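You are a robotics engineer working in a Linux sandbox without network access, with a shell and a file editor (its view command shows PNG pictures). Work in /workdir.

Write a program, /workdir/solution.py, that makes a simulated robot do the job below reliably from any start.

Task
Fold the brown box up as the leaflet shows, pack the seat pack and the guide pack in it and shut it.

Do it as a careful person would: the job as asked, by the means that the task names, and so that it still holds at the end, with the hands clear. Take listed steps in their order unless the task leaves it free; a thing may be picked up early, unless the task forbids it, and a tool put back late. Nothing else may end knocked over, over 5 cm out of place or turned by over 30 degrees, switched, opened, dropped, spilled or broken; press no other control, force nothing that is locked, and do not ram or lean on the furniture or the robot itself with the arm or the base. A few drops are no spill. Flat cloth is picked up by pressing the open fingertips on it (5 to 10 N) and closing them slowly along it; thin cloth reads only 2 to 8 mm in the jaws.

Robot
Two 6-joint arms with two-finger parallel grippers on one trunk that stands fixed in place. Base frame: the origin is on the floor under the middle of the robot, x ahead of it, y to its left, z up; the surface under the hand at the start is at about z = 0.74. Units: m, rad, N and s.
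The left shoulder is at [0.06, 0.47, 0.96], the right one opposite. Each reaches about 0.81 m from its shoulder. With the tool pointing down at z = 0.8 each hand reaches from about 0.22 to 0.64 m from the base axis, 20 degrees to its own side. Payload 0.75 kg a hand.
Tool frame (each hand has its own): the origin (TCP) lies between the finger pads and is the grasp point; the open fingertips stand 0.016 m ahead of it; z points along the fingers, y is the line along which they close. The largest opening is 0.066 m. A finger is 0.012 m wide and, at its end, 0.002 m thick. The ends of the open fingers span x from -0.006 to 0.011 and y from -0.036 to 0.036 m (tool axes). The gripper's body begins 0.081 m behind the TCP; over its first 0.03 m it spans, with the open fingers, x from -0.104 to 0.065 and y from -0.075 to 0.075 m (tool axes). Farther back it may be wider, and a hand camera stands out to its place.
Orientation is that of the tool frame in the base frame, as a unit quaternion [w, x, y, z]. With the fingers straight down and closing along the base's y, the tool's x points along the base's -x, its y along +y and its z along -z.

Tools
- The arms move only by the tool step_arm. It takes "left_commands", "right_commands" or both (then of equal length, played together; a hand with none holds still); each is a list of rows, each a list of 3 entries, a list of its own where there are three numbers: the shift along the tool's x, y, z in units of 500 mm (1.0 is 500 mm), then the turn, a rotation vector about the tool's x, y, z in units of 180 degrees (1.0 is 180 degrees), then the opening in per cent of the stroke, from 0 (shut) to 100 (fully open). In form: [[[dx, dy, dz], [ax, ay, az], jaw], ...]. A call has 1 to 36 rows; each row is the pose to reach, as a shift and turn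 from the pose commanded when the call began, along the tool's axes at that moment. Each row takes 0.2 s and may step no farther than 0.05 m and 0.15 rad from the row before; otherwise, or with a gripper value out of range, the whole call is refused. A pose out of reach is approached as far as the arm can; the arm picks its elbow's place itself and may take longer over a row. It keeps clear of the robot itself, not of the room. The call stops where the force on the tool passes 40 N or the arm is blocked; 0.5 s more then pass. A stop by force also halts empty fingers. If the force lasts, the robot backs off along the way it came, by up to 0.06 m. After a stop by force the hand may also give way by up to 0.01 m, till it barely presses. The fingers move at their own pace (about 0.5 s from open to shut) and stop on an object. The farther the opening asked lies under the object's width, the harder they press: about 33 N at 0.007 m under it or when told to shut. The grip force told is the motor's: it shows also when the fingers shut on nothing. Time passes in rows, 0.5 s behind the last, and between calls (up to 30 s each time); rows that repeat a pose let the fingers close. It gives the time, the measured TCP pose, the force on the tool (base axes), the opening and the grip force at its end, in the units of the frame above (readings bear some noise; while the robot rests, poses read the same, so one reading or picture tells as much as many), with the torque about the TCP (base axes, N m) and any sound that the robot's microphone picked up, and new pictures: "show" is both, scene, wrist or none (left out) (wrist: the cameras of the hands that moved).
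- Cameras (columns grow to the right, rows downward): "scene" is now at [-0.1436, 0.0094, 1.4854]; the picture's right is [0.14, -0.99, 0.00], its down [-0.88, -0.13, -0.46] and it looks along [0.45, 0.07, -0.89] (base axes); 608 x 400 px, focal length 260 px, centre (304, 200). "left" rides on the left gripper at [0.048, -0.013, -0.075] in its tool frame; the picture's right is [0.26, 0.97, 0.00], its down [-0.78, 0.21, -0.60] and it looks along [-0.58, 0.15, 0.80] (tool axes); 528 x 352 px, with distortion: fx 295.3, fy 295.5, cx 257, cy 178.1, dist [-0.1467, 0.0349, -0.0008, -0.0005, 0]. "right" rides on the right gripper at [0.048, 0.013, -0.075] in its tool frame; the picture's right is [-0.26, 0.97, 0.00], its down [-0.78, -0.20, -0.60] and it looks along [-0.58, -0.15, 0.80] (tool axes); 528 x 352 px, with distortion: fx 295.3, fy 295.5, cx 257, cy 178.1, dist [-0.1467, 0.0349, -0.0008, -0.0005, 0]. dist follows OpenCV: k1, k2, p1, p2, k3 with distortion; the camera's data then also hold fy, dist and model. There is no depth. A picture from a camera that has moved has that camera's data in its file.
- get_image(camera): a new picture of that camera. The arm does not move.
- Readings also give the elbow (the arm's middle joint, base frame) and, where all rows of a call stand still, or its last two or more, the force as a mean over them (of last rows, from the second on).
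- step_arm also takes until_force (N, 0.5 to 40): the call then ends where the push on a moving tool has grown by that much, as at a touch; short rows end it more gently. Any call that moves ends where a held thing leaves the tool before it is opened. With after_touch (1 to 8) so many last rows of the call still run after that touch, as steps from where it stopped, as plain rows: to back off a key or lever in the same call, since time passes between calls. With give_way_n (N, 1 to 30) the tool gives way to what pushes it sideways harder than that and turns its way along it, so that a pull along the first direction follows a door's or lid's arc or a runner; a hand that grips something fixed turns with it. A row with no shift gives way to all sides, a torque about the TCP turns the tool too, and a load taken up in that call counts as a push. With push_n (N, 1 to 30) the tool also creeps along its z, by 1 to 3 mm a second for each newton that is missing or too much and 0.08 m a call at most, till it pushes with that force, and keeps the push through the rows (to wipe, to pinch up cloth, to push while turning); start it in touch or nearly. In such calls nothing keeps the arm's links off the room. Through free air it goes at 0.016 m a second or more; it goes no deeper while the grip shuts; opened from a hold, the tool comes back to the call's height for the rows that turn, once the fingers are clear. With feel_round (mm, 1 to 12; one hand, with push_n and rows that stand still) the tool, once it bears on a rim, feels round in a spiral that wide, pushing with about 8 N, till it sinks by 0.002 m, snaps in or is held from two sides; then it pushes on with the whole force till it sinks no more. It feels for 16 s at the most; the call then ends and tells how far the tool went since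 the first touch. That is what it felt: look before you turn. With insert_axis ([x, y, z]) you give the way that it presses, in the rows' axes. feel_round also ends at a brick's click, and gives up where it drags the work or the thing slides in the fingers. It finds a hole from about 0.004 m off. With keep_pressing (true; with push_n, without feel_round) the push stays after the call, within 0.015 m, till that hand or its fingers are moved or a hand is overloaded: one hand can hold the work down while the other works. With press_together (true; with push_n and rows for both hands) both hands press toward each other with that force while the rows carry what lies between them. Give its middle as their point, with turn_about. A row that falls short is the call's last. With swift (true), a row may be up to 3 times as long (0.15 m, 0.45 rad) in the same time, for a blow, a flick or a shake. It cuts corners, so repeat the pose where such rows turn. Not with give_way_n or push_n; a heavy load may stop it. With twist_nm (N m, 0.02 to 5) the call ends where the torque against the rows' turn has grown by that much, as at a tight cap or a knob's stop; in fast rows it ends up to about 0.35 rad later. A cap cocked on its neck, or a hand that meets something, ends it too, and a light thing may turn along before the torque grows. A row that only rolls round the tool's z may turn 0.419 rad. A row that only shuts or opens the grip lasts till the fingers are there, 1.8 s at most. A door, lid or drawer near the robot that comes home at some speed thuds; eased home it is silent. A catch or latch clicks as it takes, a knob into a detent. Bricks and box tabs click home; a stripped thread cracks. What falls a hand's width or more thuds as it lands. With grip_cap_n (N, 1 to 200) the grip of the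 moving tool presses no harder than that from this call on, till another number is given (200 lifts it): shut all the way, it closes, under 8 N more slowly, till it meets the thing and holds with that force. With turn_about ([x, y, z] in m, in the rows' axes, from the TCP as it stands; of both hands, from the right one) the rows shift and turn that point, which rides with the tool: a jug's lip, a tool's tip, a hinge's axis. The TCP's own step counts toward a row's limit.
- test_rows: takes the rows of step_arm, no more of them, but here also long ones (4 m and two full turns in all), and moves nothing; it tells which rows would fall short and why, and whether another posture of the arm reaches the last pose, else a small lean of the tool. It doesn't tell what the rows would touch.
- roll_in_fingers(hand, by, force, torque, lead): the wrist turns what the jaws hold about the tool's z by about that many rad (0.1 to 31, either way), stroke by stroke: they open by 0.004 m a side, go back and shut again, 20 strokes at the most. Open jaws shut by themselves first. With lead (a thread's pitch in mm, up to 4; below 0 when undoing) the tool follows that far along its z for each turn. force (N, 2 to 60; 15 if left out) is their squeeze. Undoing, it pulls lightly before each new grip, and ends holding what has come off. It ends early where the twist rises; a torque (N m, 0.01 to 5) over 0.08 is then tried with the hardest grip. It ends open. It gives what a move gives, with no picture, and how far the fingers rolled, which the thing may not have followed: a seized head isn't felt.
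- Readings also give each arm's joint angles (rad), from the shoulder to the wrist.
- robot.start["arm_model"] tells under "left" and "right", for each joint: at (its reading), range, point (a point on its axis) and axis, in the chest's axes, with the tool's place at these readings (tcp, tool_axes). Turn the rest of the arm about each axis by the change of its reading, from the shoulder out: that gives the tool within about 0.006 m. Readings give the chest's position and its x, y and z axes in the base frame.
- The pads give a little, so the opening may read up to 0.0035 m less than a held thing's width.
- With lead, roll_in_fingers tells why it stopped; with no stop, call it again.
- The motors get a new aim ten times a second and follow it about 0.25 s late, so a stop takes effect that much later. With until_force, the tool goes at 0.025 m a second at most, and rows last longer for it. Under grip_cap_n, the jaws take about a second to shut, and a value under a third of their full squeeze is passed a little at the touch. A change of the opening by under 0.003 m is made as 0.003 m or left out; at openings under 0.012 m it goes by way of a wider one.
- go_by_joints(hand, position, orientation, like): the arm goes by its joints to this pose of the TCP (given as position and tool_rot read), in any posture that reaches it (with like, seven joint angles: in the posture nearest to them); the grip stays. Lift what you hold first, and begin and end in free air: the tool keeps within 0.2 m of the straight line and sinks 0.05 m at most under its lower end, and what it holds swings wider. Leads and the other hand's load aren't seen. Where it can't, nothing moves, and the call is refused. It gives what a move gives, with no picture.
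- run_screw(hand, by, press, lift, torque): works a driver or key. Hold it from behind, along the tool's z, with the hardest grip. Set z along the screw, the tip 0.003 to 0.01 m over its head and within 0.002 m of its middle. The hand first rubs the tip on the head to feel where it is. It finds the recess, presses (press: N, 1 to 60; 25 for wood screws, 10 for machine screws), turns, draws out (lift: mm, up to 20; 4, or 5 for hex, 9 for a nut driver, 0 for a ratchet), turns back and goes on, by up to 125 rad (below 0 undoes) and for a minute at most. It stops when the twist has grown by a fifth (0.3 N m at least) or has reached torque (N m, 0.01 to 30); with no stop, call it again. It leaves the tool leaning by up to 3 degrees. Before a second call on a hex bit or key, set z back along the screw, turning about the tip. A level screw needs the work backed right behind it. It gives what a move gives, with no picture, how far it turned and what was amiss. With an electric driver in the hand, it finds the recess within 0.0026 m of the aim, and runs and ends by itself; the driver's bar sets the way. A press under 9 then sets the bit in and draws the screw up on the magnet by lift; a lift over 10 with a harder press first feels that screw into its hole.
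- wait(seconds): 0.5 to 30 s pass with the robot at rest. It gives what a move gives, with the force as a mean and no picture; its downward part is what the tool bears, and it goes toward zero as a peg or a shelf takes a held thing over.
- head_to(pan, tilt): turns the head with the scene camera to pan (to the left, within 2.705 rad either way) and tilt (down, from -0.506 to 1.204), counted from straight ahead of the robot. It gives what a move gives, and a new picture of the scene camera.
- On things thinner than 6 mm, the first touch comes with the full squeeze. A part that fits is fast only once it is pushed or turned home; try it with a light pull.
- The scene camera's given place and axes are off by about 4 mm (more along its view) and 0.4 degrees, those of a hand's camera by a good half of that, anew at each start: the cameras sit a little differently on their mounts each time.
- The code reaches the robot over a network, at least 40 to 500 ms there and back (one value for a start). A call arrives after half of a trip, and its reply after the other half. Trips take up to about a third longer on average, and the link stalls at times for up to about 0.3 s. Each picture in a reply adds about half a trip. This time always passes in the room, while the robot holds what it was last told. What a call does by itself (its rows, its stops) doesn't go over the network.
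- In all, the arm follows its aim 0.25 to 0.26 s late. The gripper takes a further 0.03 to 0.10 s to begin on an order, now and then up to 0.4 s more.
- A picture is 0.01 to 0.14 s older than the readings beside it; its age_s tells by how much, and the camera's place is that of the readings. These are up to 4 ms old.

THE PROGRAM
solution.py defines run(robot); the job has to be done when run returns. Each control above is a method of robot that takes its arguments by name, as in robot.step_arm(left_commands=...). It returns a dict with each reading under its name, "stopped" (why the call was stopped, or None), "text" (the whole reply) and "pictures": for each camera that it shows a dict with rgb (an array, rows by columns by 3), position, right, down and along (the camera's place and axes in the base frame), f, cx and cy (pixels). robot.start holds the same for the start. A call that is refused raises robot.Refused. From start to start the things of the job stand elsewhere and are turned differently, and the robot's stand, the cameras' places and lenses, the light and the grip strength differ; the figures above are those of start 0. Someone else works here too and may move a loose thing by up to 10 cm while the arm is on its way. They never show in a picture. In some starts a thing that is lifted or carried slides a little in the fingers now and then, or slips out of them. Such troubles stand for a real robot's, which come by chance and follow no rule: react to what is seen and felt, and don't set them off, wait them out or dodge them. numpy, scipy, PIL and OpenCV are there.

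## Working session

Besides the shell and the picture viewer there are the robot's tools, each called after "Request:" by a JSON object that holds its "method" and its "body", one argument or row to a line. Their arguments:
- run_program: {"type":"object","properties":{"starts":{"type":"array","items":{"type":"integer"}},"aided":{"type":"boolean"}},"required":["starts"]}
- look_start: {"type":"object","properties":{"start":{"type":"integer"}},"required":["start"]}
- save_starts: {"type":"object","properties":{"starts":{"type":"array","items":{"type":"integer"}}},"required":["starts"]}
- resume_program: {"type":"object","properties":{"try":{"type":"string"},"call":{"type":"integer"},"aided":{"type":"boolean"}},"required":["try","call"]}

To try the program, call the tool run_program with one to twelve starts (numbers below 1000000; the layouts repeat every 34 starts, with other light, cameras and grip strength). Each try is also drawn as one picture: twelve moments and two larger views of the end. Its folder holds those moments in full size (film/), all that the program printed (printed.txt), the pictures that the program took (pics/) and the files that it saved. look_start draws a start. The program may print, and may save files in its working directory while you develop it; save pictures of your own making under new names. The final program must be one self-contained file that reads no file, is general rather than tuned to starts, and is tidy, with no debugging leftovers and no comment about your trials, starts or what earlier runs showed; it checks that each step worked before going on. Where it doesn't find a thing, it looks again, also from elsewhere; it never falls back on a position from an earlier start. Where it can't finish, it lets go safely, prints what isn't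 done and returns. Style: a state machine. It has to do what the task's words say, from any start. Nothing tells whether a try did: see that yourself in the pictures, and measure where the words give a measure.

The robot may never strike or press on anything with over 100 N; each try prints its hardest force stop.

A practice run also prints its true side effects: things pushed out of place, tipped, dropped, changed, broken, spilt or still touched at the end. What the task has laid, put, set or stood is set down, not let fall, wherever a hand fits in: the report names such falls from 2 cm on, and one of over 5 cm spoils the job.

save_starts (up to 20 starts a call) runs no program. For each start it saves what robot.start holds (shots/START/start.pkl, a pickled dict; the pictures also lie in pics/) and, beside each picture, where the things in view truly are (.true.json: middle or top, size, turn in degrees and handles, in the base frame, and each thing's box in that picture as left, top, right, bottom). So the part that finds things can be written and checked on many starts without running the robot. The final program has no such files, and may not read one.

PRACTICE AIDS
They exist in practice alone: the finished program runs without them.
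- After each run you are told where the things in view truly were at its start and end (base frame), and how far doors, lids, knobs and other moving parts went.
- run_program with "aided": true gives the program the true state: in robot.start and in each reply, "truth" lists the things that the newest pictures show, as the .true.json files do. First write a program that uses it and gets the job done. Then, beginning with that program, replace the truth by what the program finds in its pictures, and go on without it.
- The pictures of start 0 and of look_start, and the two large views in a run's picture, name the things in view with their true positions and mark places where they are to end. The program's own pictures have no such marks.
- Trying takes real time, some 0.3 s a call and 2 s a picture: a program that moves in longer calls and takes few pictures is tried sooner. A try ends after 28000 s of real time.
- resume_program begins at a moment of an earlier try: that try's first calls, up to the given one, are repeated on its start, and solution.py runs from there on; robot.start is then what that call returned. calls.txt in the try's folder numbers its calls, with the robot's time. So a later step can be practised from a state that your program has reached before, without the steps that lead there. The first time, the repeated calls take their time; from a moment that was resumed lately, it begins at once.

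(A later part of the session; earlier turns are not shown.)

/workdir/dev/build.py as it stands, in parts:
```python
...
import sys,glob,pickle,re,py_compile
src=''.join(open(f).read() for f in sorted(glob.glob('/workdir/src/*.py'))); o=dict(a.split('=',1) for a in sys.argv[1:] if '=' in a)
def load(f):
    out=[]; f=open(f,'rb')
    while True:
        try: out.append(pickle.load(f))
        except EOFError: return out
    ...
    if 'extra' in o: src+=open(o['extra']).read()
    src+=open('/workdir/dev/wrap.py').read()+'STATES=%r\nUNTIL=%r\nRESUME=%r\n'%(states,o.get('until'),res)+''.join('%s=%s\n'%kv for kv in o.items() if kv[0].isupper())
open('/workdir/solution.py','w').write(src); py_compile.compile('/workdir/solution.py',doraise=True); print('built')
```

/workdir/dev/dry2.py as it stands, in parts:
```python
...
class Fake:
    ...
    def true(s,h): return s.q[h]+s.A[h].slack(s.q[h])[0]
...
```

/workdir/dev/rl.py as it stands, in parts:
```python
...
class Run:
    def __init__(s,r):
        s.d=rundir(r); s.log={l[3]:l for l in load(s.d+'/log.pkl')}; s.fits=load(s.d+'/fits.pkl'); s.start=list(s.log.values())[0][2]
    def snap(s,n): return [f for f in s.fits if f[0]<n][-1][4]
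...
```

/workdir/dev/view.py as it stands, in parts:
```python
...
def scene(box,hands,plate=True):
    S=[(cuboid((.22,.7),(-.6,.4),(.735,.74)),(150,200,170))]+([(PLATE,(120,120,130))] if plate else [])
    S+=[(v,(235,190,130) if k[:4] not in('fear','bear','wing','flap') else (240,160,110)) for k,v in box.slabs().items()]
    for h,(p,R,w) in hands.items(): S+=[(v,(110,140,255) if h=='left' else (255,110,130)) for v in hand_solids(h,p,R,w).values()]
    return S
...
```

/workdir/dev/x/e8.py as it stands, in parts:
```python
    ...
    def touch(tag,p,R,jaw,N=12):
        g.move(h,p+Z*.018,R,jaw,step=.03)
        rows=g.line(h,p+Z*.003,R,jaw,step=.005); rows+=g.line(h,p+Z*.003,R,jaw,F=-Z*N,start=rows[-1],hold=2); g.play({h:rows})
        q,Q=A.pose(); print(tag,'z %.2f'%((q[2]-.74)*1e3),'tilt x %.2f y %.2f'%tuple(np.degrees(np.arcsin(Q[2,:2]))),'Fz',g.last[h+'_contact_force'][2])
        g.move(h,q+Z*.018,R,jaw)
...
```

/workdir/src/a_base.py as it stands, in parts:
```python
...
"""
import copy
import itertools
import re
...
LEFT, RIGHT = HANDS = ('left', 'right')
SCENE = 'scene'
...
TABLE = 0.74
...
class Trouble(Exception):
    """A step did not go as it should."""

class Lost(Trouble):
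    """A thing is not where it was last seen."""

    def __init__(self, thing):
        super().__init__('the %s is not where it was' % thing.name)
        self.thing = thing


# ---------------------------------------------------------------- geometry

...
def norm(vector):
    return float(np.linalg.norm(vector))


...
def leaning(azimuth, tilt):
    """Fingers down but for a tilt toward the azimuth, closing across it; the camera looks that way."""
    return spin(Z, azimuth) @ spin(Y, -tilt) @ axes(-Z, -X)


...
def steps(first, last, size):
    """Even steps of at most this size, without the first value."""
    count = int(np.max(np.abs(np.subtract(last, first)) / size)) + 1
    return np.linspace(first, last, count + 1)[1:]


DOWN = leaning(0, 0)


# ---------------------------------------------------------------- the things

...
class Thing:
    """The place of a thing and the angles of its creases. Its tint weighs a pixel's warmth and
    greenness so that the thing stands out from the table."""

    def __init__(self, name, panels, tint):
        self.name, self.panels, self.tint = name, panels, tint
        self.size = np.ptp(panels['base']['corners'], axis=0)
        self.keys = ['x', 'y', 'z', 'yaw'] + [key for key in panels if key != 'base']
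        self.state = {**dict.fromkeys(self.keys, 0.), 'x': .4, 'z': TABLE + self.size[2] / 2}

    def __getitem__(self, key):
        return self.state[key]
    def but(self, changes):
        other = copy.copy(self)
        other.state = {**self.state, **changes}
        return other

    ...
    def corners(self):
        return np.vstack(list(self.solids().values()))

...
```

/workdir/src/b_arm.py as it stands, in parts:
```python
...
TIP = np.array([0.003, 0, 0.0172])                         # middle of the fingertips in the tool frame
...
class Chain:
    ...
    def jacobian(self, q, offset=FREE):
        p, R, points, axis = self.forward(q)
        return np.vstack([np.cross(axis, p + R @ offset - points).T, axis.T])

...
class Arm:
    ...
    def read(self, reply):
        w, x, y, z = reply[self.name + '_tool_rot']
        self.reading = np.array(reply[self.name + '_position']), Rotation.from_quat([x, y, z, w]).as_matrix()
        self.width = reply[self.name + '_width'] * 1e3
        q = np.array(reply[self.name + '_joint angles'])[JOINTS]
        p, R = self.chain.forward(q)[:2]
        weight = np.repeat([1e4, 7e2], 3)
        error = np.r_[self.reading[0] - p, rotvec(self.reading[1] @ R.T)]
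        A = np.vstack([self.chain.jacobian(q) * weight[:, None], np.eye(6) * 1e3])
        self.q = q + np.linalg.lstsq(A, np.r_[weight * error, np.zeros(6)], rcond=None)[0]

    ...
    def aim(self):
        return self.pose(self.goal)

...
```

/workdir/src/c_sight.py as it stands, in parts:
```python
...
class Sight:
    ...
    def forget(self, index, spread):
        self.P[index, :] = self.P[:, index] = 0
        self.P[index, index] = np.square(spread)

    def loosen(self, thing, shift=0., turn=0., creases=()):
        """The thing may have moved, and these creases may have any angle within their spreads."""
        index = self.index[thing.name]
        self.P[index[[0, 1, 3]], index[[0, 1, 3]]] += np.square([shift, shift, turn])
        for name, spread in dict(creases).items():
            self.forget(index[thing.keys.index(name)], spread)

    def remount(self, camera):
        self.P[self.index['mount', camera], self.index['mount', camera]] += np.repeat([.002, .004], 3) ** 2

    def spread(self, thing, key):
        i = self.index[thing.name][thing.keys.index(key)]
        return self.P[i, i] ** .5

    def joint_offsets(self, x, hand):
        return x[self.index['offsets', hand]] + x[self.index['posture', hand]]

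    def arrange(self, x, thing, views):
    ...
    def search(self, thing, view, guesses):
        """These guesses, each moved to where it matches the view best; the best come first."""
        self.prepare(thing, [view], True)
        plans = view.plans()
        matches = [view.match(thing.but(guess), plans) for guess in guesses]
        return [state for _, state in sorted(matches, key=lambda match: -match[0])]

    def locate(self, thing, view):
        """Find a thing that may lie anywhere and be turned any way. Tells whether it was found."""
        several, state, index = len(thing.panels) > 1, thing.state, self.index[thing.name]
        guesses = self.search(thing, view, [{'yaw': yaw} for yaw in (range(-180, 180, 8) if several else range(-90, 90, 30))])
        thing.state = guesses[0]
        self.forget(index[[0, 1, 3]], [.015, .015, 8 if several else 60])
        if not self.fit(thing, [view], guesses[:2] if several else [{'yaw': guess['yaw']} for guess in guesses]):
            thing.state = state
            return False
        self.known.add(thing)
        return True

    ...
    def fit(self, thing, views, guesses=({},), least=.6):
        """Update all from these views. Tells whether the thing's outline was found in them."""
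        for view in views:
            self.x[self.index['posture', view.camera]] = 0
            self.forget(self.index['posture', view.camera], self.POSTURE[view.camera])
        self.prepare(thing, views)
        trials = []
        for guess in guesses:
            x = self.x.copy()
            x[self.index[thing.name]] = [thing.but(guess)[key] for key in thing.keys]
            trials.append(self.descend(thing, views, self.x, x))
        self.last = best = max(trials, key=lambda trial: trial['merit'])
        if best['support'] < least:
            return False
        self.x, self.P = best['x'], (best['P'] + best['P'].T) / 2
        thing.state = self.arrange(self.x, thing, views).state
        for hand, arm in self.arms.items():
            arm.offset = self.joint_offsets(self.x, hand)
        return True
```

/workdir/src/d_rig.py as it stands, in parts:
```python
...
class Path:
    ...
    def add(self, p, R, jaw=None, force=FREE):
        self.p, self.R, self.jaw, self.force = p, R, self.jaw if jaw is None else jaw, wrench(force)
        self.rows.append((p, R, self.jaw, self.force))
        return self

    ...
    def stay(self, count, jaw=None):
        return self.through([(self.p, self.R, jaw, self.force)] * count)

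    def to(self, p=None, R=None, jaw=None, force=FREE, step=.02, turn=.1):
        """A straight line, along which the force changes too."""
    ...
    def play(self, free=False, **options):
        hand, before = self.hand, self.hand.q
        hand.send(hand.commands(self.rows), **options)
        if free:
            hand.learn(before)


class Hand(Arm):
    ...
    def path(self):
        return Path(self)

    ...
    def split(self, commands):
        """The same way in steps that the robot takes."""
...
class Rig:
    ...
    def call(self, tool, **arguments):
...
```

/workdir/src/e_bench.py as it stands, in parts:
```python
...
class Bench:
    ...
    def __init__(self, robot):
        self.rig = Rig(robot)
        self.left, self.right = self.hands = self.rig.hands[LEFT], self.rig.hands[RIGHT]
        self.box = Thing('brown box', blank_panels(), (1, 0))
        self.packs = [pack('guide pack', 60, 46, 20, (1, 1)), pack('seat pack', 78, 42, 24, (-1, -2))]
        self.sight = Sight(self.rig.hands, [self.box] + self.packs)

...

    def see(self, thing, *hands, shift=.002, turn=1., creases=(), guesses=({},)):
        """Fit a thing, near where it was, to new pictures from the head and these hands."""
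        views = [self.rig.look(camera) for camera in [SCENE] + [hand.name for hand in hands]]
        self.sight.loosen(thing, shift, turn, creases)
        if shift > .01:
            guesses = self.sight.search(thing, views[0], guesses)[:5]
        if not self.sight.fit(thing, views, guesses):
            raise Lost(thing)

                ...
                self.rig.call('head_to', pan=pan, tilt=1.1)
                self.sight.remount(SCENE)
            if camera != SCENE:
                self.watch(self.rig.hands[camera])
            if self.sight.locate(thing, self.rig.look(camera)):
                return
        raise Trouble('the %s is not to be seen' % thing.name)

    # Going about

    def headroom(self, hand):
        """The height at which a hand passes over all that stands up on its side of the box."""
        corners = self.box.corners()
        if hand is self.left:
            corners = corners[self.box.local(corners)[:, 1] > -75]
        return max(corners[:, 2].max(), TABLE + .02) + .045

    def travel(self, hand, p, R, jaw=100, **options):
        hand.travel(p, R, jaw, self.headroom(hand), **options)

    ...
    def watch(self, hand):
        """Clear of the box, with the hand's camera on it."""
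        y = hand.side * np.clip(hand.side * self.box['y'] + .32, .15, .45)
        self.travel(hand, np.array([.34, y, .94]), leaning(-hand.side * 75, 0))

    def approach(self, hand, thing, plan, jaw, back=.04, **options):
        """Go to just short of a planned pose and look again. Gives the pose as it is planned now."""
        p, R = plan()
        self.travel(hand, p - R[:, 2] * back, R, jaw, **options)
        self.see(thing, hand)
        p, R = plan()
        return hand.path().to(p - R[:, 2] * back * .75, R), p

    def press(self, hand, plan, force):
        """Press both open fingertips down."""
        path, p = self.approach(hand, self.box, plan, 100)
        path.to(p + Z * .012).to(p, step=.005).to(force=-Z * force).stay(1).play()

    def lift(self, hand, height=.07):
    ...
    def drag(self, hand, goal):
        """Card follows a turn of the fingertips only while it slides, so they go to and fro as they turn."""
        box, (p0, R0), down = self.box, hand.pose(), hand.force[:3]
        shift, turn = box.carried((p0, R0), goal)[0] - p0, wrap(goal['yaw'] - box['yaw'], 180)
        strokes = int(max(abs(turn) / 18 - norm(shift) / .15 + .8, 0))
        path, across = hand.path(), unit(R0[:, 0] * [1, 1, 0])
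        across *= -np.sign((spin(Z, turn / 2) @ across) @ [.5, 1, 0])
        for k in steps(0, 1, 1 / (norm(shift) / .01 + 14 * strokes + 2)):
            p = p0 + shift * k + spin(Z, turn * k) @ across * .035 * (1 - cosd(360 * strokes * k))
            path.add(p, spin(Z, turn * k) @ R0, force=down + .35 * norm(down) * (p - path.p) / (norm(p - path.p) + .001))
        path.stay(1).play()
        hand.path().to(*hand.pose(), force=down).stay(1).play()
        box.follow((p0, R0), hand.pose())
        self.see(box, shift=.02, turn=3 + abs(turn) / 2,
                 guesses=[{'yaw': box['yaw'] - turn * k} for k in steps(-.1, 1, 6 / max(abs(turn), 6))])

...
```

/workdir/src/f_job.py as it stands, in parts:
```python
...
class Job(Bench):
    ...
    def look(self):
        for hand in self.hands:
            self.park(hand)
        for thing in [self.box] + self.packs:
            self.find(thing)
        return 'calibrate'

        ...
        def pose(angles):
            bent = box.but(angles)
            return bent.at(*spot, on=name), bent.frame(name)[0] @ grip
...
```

```bash
cd /workdir; cat > /tmp/a.py <<'E'
import sys; sys.path.insert(0,'/workdir/dev'); from rl import *
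for r,cs in (('055_start12',[128,171,181,191,251]),('055_start0',[92,135,145]),('055_start6',[91,134]),('055_start20',[141,184,194])):
    R_=Run(r)
    for c in cs:
        print(r[4:],c,*['%s %4.1f g%4.1f |'%(np.round(R_.log[n][2]['right_contact_force']),norm(R_.log[n][2]['right_contact_force']),R_.log[n][2]['right_gripper_force']) for n in range(c,c+4)])
import json
for s in range(24):
    T={t['name']:t for t in (lambda j:j if isinstance(j,list) else j.get('things',j))(json.load(open(glob.glob('/workdir/shots/%d/pics/*scene.true.json'%s)[0])))}
    if 'seat pack' in T and 'guide pack' in T: a,b=T['seat pack'],T['guide pack']; print(s,a['centre'][:2],b['centre'][:2],'%.3f'%norm(np.subtract(a['centre'],b['centre'])),end='; ')
E
python3 /tmp/a.py
```

```text
start12 128 [16. 14. 16.] 26.5 g 0.1 | [16.  7. 17.] 24.6 g10.4 | [18. 10. 17.] 26.7 g 9.9 | [10.  7. 16.] 20.2 g 5.9 |
start12 171 [ 6.  5. 12.] 14.5 g 0.0 | [-9. -4. 15.] 18.0 g 9.5 | [-7. -6. 10.] 12.9 g 0.0 | [-15. -10.  13.] 21.9 g 0.0 |
start12 181 [ 5.  6. 13.] 15.2 g 1.5 | [-8. -4. 16.] 18.1 g10.0 | [-9. -9. 10.] 15.7 g 0.1 | [-15.  -9.  12.] 21.0 g 0.0 |
start12 191 [ 0.  1. 13.] 13.4 g 0.1 | [-12.  -9.  14.] 20.3 g10.3 | [-9. -8. 10.] 16.0 g 0.1 | [-16. -10.  13.] 22.9 g 0.1 |
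start12 251 [ 2.  3. 13.] 13.7 g 0.3 | [-3.  1. 16.] 15.9 g 6.4 | [-15. -10.  17.] 24.9 g 6.3 | [-18.  -8.  19.] 27.1 g 6.0 |
start0 92 [ 1.  1. 18.] 18.5 g 0.1 | [16.  4. 18.] 24.2 g 7.8 | [19.  8. 18.] 27.6 g 8.8 | [ 7.  8. 19.] 21.7 g 0.0 |
start0 135 [ 1.  1. 13.] 13.3 g 0.7 | [-6.  2. 15.] 15.9 g 8.7 | [-13. -10.  15.] 22.6 g 9.0 | [-15.  -9.  14.] 22.5 g 0.0 |
start0 145 [ 2.  2. 14.] 13.7 g 0.0 | [-8. -5. 14.] 16.5 g 8.5 | [-14.  -7.  16.] 22.6 g 8.0 | [-19.  -7.  20.] 28.7 g 7.6 |
start6 91 [12. 10. 18.] 24.3 g 0.1 | [22. 12. 17.] 30.1 g 9.0 | [17. 10. 17.] 26.0 g 8.4 | [11.  8. 17.] 21.8 g 6.5 |
start6 134 [ 8. 10. 12.] 17.0 g 0.1 | [-10.  -6.  12.] 16.9 g 9.7 | [-10.  -7.  13.] 18.1 g 9.6 | [-16.  -9.  20.] 27.0 g 6.1 |
start20 141 [-8. -6. 14.] 16.8 g 0.1 | [15.  6. 16.] 22.1 g 9.5 | [16.  8. 18.] 25.6 g 9.5 | [ 8.  5. 18.] 20.6 g 5.6 |
start20 184 [ 3.  5. 11.] 12.5 g 0.3 | [-10.  -8.  12.] 17.2 g 9.4 | [-12.  -9.  12.] 18.9 g 9.0 | [-16. -10.  13.] 22.6 g 0.1 |
start20 194 [ 6.  7. 11.] 14.4 g 1.2 | [-7. -2. 15.] 16.7 g 5.5 | [-14.  -9.  15.] 22.7 g 7.1 | [-17.  -9.  18.] 26.7 g 6.7 |
0 [0.349, 0.057] [0.487, 0.136] 0.159; 1 [0.329, 0.154] [0.454, 0.147] 0.125; 2 [0.362, 0.152] [0.477, 0.201] 0.125; 3 [0.349, 0.262] [0.518, 0.208] 0.177; 4 [0.3, 0.23] [0.477, 0.254] 0.179; 5 [0.366, 0.179] [0.537, 0.2] 0.172; 6 [0.401, 0.2] [0.525, 0.198] 0.124; 7 [0.326, 0.078] [0.504, 0.136] 0.187; 8 [0.336, 0.194] [0.473, 0.167] 0.140; 9 [0.33, 0.197] [0.417, 0.146] 0.101; 10 [0.432, 0.154] [0.589, 0.186] 0.160; 11 [0.357, 0.148] [0.535, 0.14] 0.178; 12 [0.43, 0.244] [0.548, 0.283] 0.124; 13 [0.336, 0.17] [0.488, 0.155] 0.153; 14 [0.439, 0.145] [0.571, 0.128] 0.133; 15 [0.397, 0.213] [0.492, 0.206] 0.095; 16 [0.32, 0.204] [0.468, 0.232] 0.151; 17 [0.349, 0.347] [0.453, 0.274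] 0.127; 18 [0.34, 0.221] [0.459, 0.2] 0.121; 19 [0.347, 0.139] [0.461, 0.12] 0.116; 20 [0.316, 0.238] [0.436, 0.153] 0.147; 21 [0.408, 0.103] [0.55, 0.056] 0.150; 22 [0.318, 0.095] [0.475, 0.126] 0.160; 23 [0.31, 0.201] [0.469, 0.253] 0.167; 
```

```bash
cd /workdir; cat > /tmp/a.py <<'E'
import sys; sys.path.insert(0,'/workdir/dev'); from rl import *
R_=Run('056_start0'); print(R_.log[417][2]['stopped']); print(R_.log[417][2]['text'][:700])
seen=set()
for d in sorted(glob.glob('/workdir/runs/0[2-5]*')):
    try: L=load(d+'/log.pkl')
    except Exception as e: continue
    for l in L:
        r=l[2]
        if r.get('stopped') or 'reach' in r.get('text',''):
            t=r.get('stopped') or [x for x in r['text'].split('\n') if 'reach' in x][0]; k=re.sub(r'[\d.]+|left|right','',t)
            if k not in seen: seen.add(k); print(d[-11:],l[3] if len(l)>3 else '',t)
E
python3 /tmp/a.py 2>&1 | cut -c1-700
```

```text
stopped in row 29 (right hand): the force on the tool passed its limit at 40 N (the readings are from after the stop); the commanded pose is now the measured one
time_s: 1031.1
left_position: [0.377, 0.1129, 0.8002]
left_tool_rot: [0.27, 0.668, -0.642, 0.262]
left_contact_force: [-6.1, 4.8, 3.1]
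left_moment: [0.25, -0.23, 0.03]
left_width: 0.066
left_gripper_force: 1.4
left_joint angles: [0.602, 0.546, 0.0, 1.963, 1.395, 0.621, 1.019]
left_elbow: [0.23, 0.353, 1.1849]
right_position: [0.3745, 0.0312, 0.9111]
right_tool_rot: [0.315, -0.592, 0.645, 0.367]
right_contact_force: [9.0, 8.9, 1.3]
right_moment: [-0.17, -0.12, -0.1]
right_width: 0.066
right_gripper_force: 0.1
right_joint angles: [0.803, 0.564, 0.0, 1.588, 1.37, 0.668, -1.702]
right_elbow: [0.2061, -0.318, 1.1821]
right joints allow a turn about the tool's z of: [4.712, -1.222]
chest position:
021_start17 drag stopped (right hand): the force on the tool passed its limit at 43 N (the readings are from after the stop) (hand on the other arm); the commanded pose is now the measured one
023_start17   off right hand out of reach, approached as far as the arm can: row 2 (row 2: the arm would meet the robot's body; short by 0.005 m and 0.0 rad)
024_start17   th 17 w 56.8 a 50 stopped in row 7 (right hand): the arm was blocked (arm near the robot's body); the commanded pose is now the measured one
025_start17   th 17 w 40.2 a 107 stopped in row 12 (right hand): the held thing left the tool; the commanded pose is now the measured one
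026_start17 side- d 20 th 36 w 55.8 a 56 stopped in row 2 (right hand): the force on the tool passed its limit at 40 N (the readings are from after the stop); the commanded pose is now the measured one
```

```bash
cd /workdir; cat > /tmp/a.py <<'E'
import sys; sys.path.insert(0,'/workdir/dev'); from rl import *
for d in sorted(glob.glob('/workdir/runs/0[2-6]*')):
    try: L=load(d+'/log.pkl')
    except Exception as e: continue
    o=[]
    for i,l in enumerate(L):
        r=l[2]
        if r.get('stopped'): o.append('%s:%s'%(l[3] if len(l)>3 else l[0][:22],re.search('left the|force|blocked|$',r['stopped'])[0]))
    if o: print(d[-11:],o)
E
python3 /tmp/a.py 2>&1 | cut -c1-300; grep -n "left the" -B3 -A3 dev/ops.py dev/lib1.py | head -60
```

```text
021_start17 ['drag:force']
024_start17 ['  th 17 w 56.8 a 50:blocked']
025_start17 ['  th 17 w 40.2 a 107:left the', '  th 17 w 40.2 a 107:blocked']
026_start17 ['side- d 20 th 36 w 55.8 a 56:force', '  released:force']
027_start17 ['  released:force']
032_start17 [' fear- 71:force']
040_start17 [' roll 90 95 30:left the', ' roll 90 95 30:left the', ' roll 90 95 30:left the']
051_start17 ['lid 58:force']
/054_start0 ['67:left the']
/056_start0 ['417:force']
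dev/lib1.py-54-            r=s.take(s.r.go_by_joints(hand=h,position=pc.tolist(),orientation=Rq(Rc),like=like.tolist()))
dev/lib1.py-55-            if not r['stopped']: break
dev/lib1.py-56-            print('go stopped',r['stopped'])
dev/lib1.py:57:            if 'left the tool' not in r['stopped']: a.cmd=(a.p,a.R); a.goal=a.q; a.F=np.zeros(3); raise Short(r['stopped'])
dev/lib1.py-58-        a.cmd=(pc,Rc); a.goal=q; a.side=np.zeros(6); a.F=np.zeros(3)
dev/lib1.py-59-    def play(s,paths,learn=False,**k):
dev/lib1.py-60-        """paths: hand -> list of (p,R,jaw,F): true tip pose, opening in per cent, force to exert"""
--
dev/lib1.py-88-            r=s.take(s.r.step_arm(**kw)); i+=n
dev/lib1.py-89-            if r['stopped'] or 'out of reach' in r['text']:
dev/lib1.py-90-                for o in (HANDS if r['stopped'] else C): a=s.arm[o]; a.cmd=(a.p,a.R)
dev/lib1.py:91:                m=re.search(r'in row (\d+).*left the tool',r['stopped'] or '')
dev/lib1.py-92-                if m and again<4:
dev/lib1.py-93-                    again+=1; i=max(i-n,i-n+int(m[1])-2); print('left',end=' ')
dev/lib1.py-94-                    for o in rows: p,R,j=rows[o][i]; p0,R0=s.arm[o].cmd; rows[o].insert(i,((p+p0)/2,ex(rv(R@R0.T)/2)@R0,j))
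```

```bash
cd /workdir; python3 - <<'E'
import re
def sub(p,a,b,n=1):
    s=open(p).read(); assert s.count(a)>=1,(p,a); open(p,'w').write(s.replace(a,b) if n==0 else s.replace(a,b,n))
A,B,C,D,E_,F=['/workdir/src/'+x for x in ('a_base.py','b_arm.py','c_sight.py','d_rig.py','e_bench.py','f_job.py')]
sub(A,"import copy\n","import collections\nimport copy\n")
sub(A,"\n\nDOWN = leaning(0, 0)\n","")
sub(A,'''class Lost(Trouble):
    """A thing is not where it was last seen."""

    def __init__(self, thing):
        super().__init__('the %s is not where it was' % thing.name)
        self.thing = thing


''','')
sub(B,"        self.width = reply[self.name + '_width'] * 1e3\n","        self.width, self.load = reply[self.name + '_width'] * 1e3, np.array(reply[self.name + '_contact_force'])\n")
sub(C,'''    def spread(self, thing, key):
        i = self.index[thing.name][thing.keys.index(key)]
        return self.P[i, i] ** .5

''','''    def touch(self, arm, miss):
        """The fingertips rest on a known surface, but are taken to be this much higher."""
        slope = np.zeros(len(self.x))
        for kind in ('offsets', 'posture'):
            slope[self.index[kind, arm.name]] = arm.chain.jacobian(arm.q + arm.offset, TIP)[2]
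        gain = self.P @ slope / (slope @ self.P @ slope + .0006 ** 2)
        self.x, self.P = self.x - gain * miss, self.P - np.outer(gain, slope @ self.P)
        arm.offset = self.joint_offsets(self.x, arm.name)

''')
sub(C,'''    def locate(self, thing, view):
        """Find a thing that may lie anywhere and be turned any way. Tells whether it was found."""
        several, state, index = len(thing.panels) > 1, thing.state, self.index[thing.name]
        guesses = self.search(thing, view, [{'yaw': yaw} for yaw in (range(-180, 180, 8) if several else range(-90, 90, 30))])
        thing.state = guesses[0]
        self.forget(index[[0, 1, 3]], [.015, .015, 8 if several else 60])
        if not self.fit(thing, [view], guesses[:2] if several else [{'yaw': guess['yaw']} for guess in guesses]):
''','''    def locate(self, thing, view):
        """Find a thing that may lie anywhere and be turned any way. Tells whether it was found."""
        several, state, index = len(thing.panels) > 1, thing.state, self.index[thing.name]
        yaws = range(-180, 180, 8) if several else range(-90, 90, 30)
        guesses = self.search(thing, view, [{**shape, 'yaw': yaw} for yaw in yaws for shape in thing.shapes])
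        thing.state = guesses[0]
        self.forget(index[[0, 1, 3]], [.015, .015, 8 if several else 60])
        self.loosen(thing)
        if not self.fit(thing, [view], guesses[:3] if several else [{'yaw': guess['yaw']} for guess in guesses]):
''')
sub(C,'''    def loosen(self, thing, shift=0., turn=0., creases=()):
        """The thing may have moved, and these creases may have any angle within their spreads."""
        index = self.index[thing.name]
        self.P[index[[0, 1, 3]], index[[0, 1, 3]]] += np.square([shift, shift, turn])
        for name, spread in dict(creases).items():
            self.forget(index[thing.keys.index(name)], spread)
''','''    def loosen(self, thing, shift=0., turn=0., creases=()):
        """The thing may have moved, taken any of its shapes, and bent these creases within their spreads."""
        index, spreads = self.index[thing.name], dict(creases)
        self.P[index[[0, 1, 3]], index[[0, 1, 3]]] += np.square([shift, shift, turn])
        for name in set().union(*thing.shapes):
            spreads[name] = 3 + np.ptp([thing.but(shape)[name] for shape in thing.shapes + [{}]]) / 2
        for name, spread in spreads.items():
            self.forget(index[thing.keys.index(name)], spread)
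''')
sub(C,"        thing.state = self.arrange(self.x, thing, views).state\n","        thing.state, thing.shapes = self.arrange(self.x, thing, views).state, [{}]\n")
sub(A,'''    """The place of a thing and the angles of its creases. Its tint weighs a pixel's warmth and
    greenness so that the thing stands out from the table."""
''','''    """The place of a thing and the angles of its creases. Its shapes are the angles that it may
    have taken since it was last seen. Its tint weighs a pixel's warmth and greenness so that the
    thing stands out from the table."""
''')
sub(A,"'x': .4, 'z': TABLE + self.size[2] / 2}\n","'x': .4, 'z': TABLE + self.size[2] / 2}\n        self.shapes = [{}]\n")

s=open(E_).read()
a=s.index("    def see("); b=s.index("    # Going about")
s=s[:a]+'''    def see(self, thing, *hands, shift=.002, turn=1., creases=(), yaws=(0,), least=.6):
        """Fit a thing, near where it was, to new pictures from the head and these hands."""
        views = [self.rig.look(camera) for camera in [SCENE] + [hand.name for hand in hands]]
        self.sight.loosen(thing, shift, turn, creases)
        guesses = [{**shape, 'yaw': thing['yaw'] + yaw} for yaw in yaws for shape in thing.shapes]
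        if shift > .01:
            guesses = self.sight.search(thing, views[0], guesses)[:5]
        if not self.sight.fit(thing, views, guesses, least):
            self.sight.known.discard(thing)
            raise Trouble('the %s is not where it was' % thing.name)
        self.sight.known.add(thing)

    def find(self, thing):
        """Search the whole table for a thing, from the head and, failing that, from elsewhere."""
        for camera, pan in ((SCENE, None), (SCENE, .25), (SCENE, -.25), (LEFT, 0), (RIGHT, None)):
            if pan is not None:
                self.rig.call('head_to', pan=pan, tilt=1.1)
                self.sight.remount(SCENE)
            if camera != SCENE:
                self.watch(self.rig.hands[camera])
            if self.sight.locate(thing, self.rig.look(camera)):
                return
        raise Trouble('the %s is not to be seen' % thing.name)

    def survey(self, shift=.005, turn=3., **options):
        """Take both hands off the box and measure it with all three cameras."""
        for hand in self.hands:
            self.watch(hand)
        self.see(self.box, *self.hands, shift=shift, turn=turn, **options)

'''+s[b:]
s=s.replace('''        corners = self.box.corners()
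''','''        corners = np.vstack([self.box.but(shape).corners() for shape in self.box.shapes])
''')
s=s.replace('''        self.travel(hand, np.array([.34, y, .94]), leaning(-hand.side * 75, 0))
''','''        p = np.array([.34, y, .94])
        if norm(hand.aim()[0] - p) > .02:
            self.travel(hand, p, leaning(-hand.side * 75, 0))
''')
s=s.replace('''        """Press both open fingertips down."""
        path, p = self.approach(hand, self.box, plan, 100)
        path.to(p + Z * .012).to(p, step=.005).to(force=-Z * force).stay(1).play()
''','''        """Press both open fingertips down. On flat card that tells how high they truly are."""
        path, p = self.approach(hand, self.box, plan, 100)
        path.to(p + Z * .012).to(p, step=.005).to(force=-Z * force).stay(1).play()
        miss = hand.pose()[0][2] - p[2]
        if abs(miss) > .008:
            raise Trouble('the %s fingertips are not on the card' % hand.name)
        if p[2] < TABLE + .01:
            self.sight.touch(hand, miss)
            hand.goal = hand.q
''')
s=s.replace('''        self.see(box, shift=.02, turn=3 + abs(turn) / 2,
                 guesses=[{'yaw': box['yaw'] - turn * k} for k in steps(-.1, 1, 6 / max(abs(turn), 6))])''','''        self.see(box, shift=.02, turn=3 + abs(turn) / 2, yaws=-turn * steps(-.1, 1, 6 / max(abs(turn), 6)))''')
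open(E_,'w').write(s)
E
grep -n "goal" src/d_rig.py src/b_arm.py | head -20
```

```text
src/d_rig.py:43:        first, last = hand.reach(self.p, self.R, hand.goal), hand.reach(p, R)
src/d_rig.py:75:                self.command, self.goal = command, q
src/d_rig.py:130:        if np.abs(self.reach(p, R) - self.goal)[3:].max() > .5:
src/b_arm.py:98:        self.command, self.goal, self.drag, self.force = self.reading, self.q, np.zeros(6), np.zeros(6)
src/b_arm.py:106:        return self.pose(self.goal)
src/b_arm.py:140:        q, out = self.goal if self.force.any() else self.q, []
src/b_arm.py:150:        self.goal, self.force = q, wrench(rows[-1][3])
src/b_arm.py:157:        moved = (self.goal - before) * self.drag > np.radians(.6)
```

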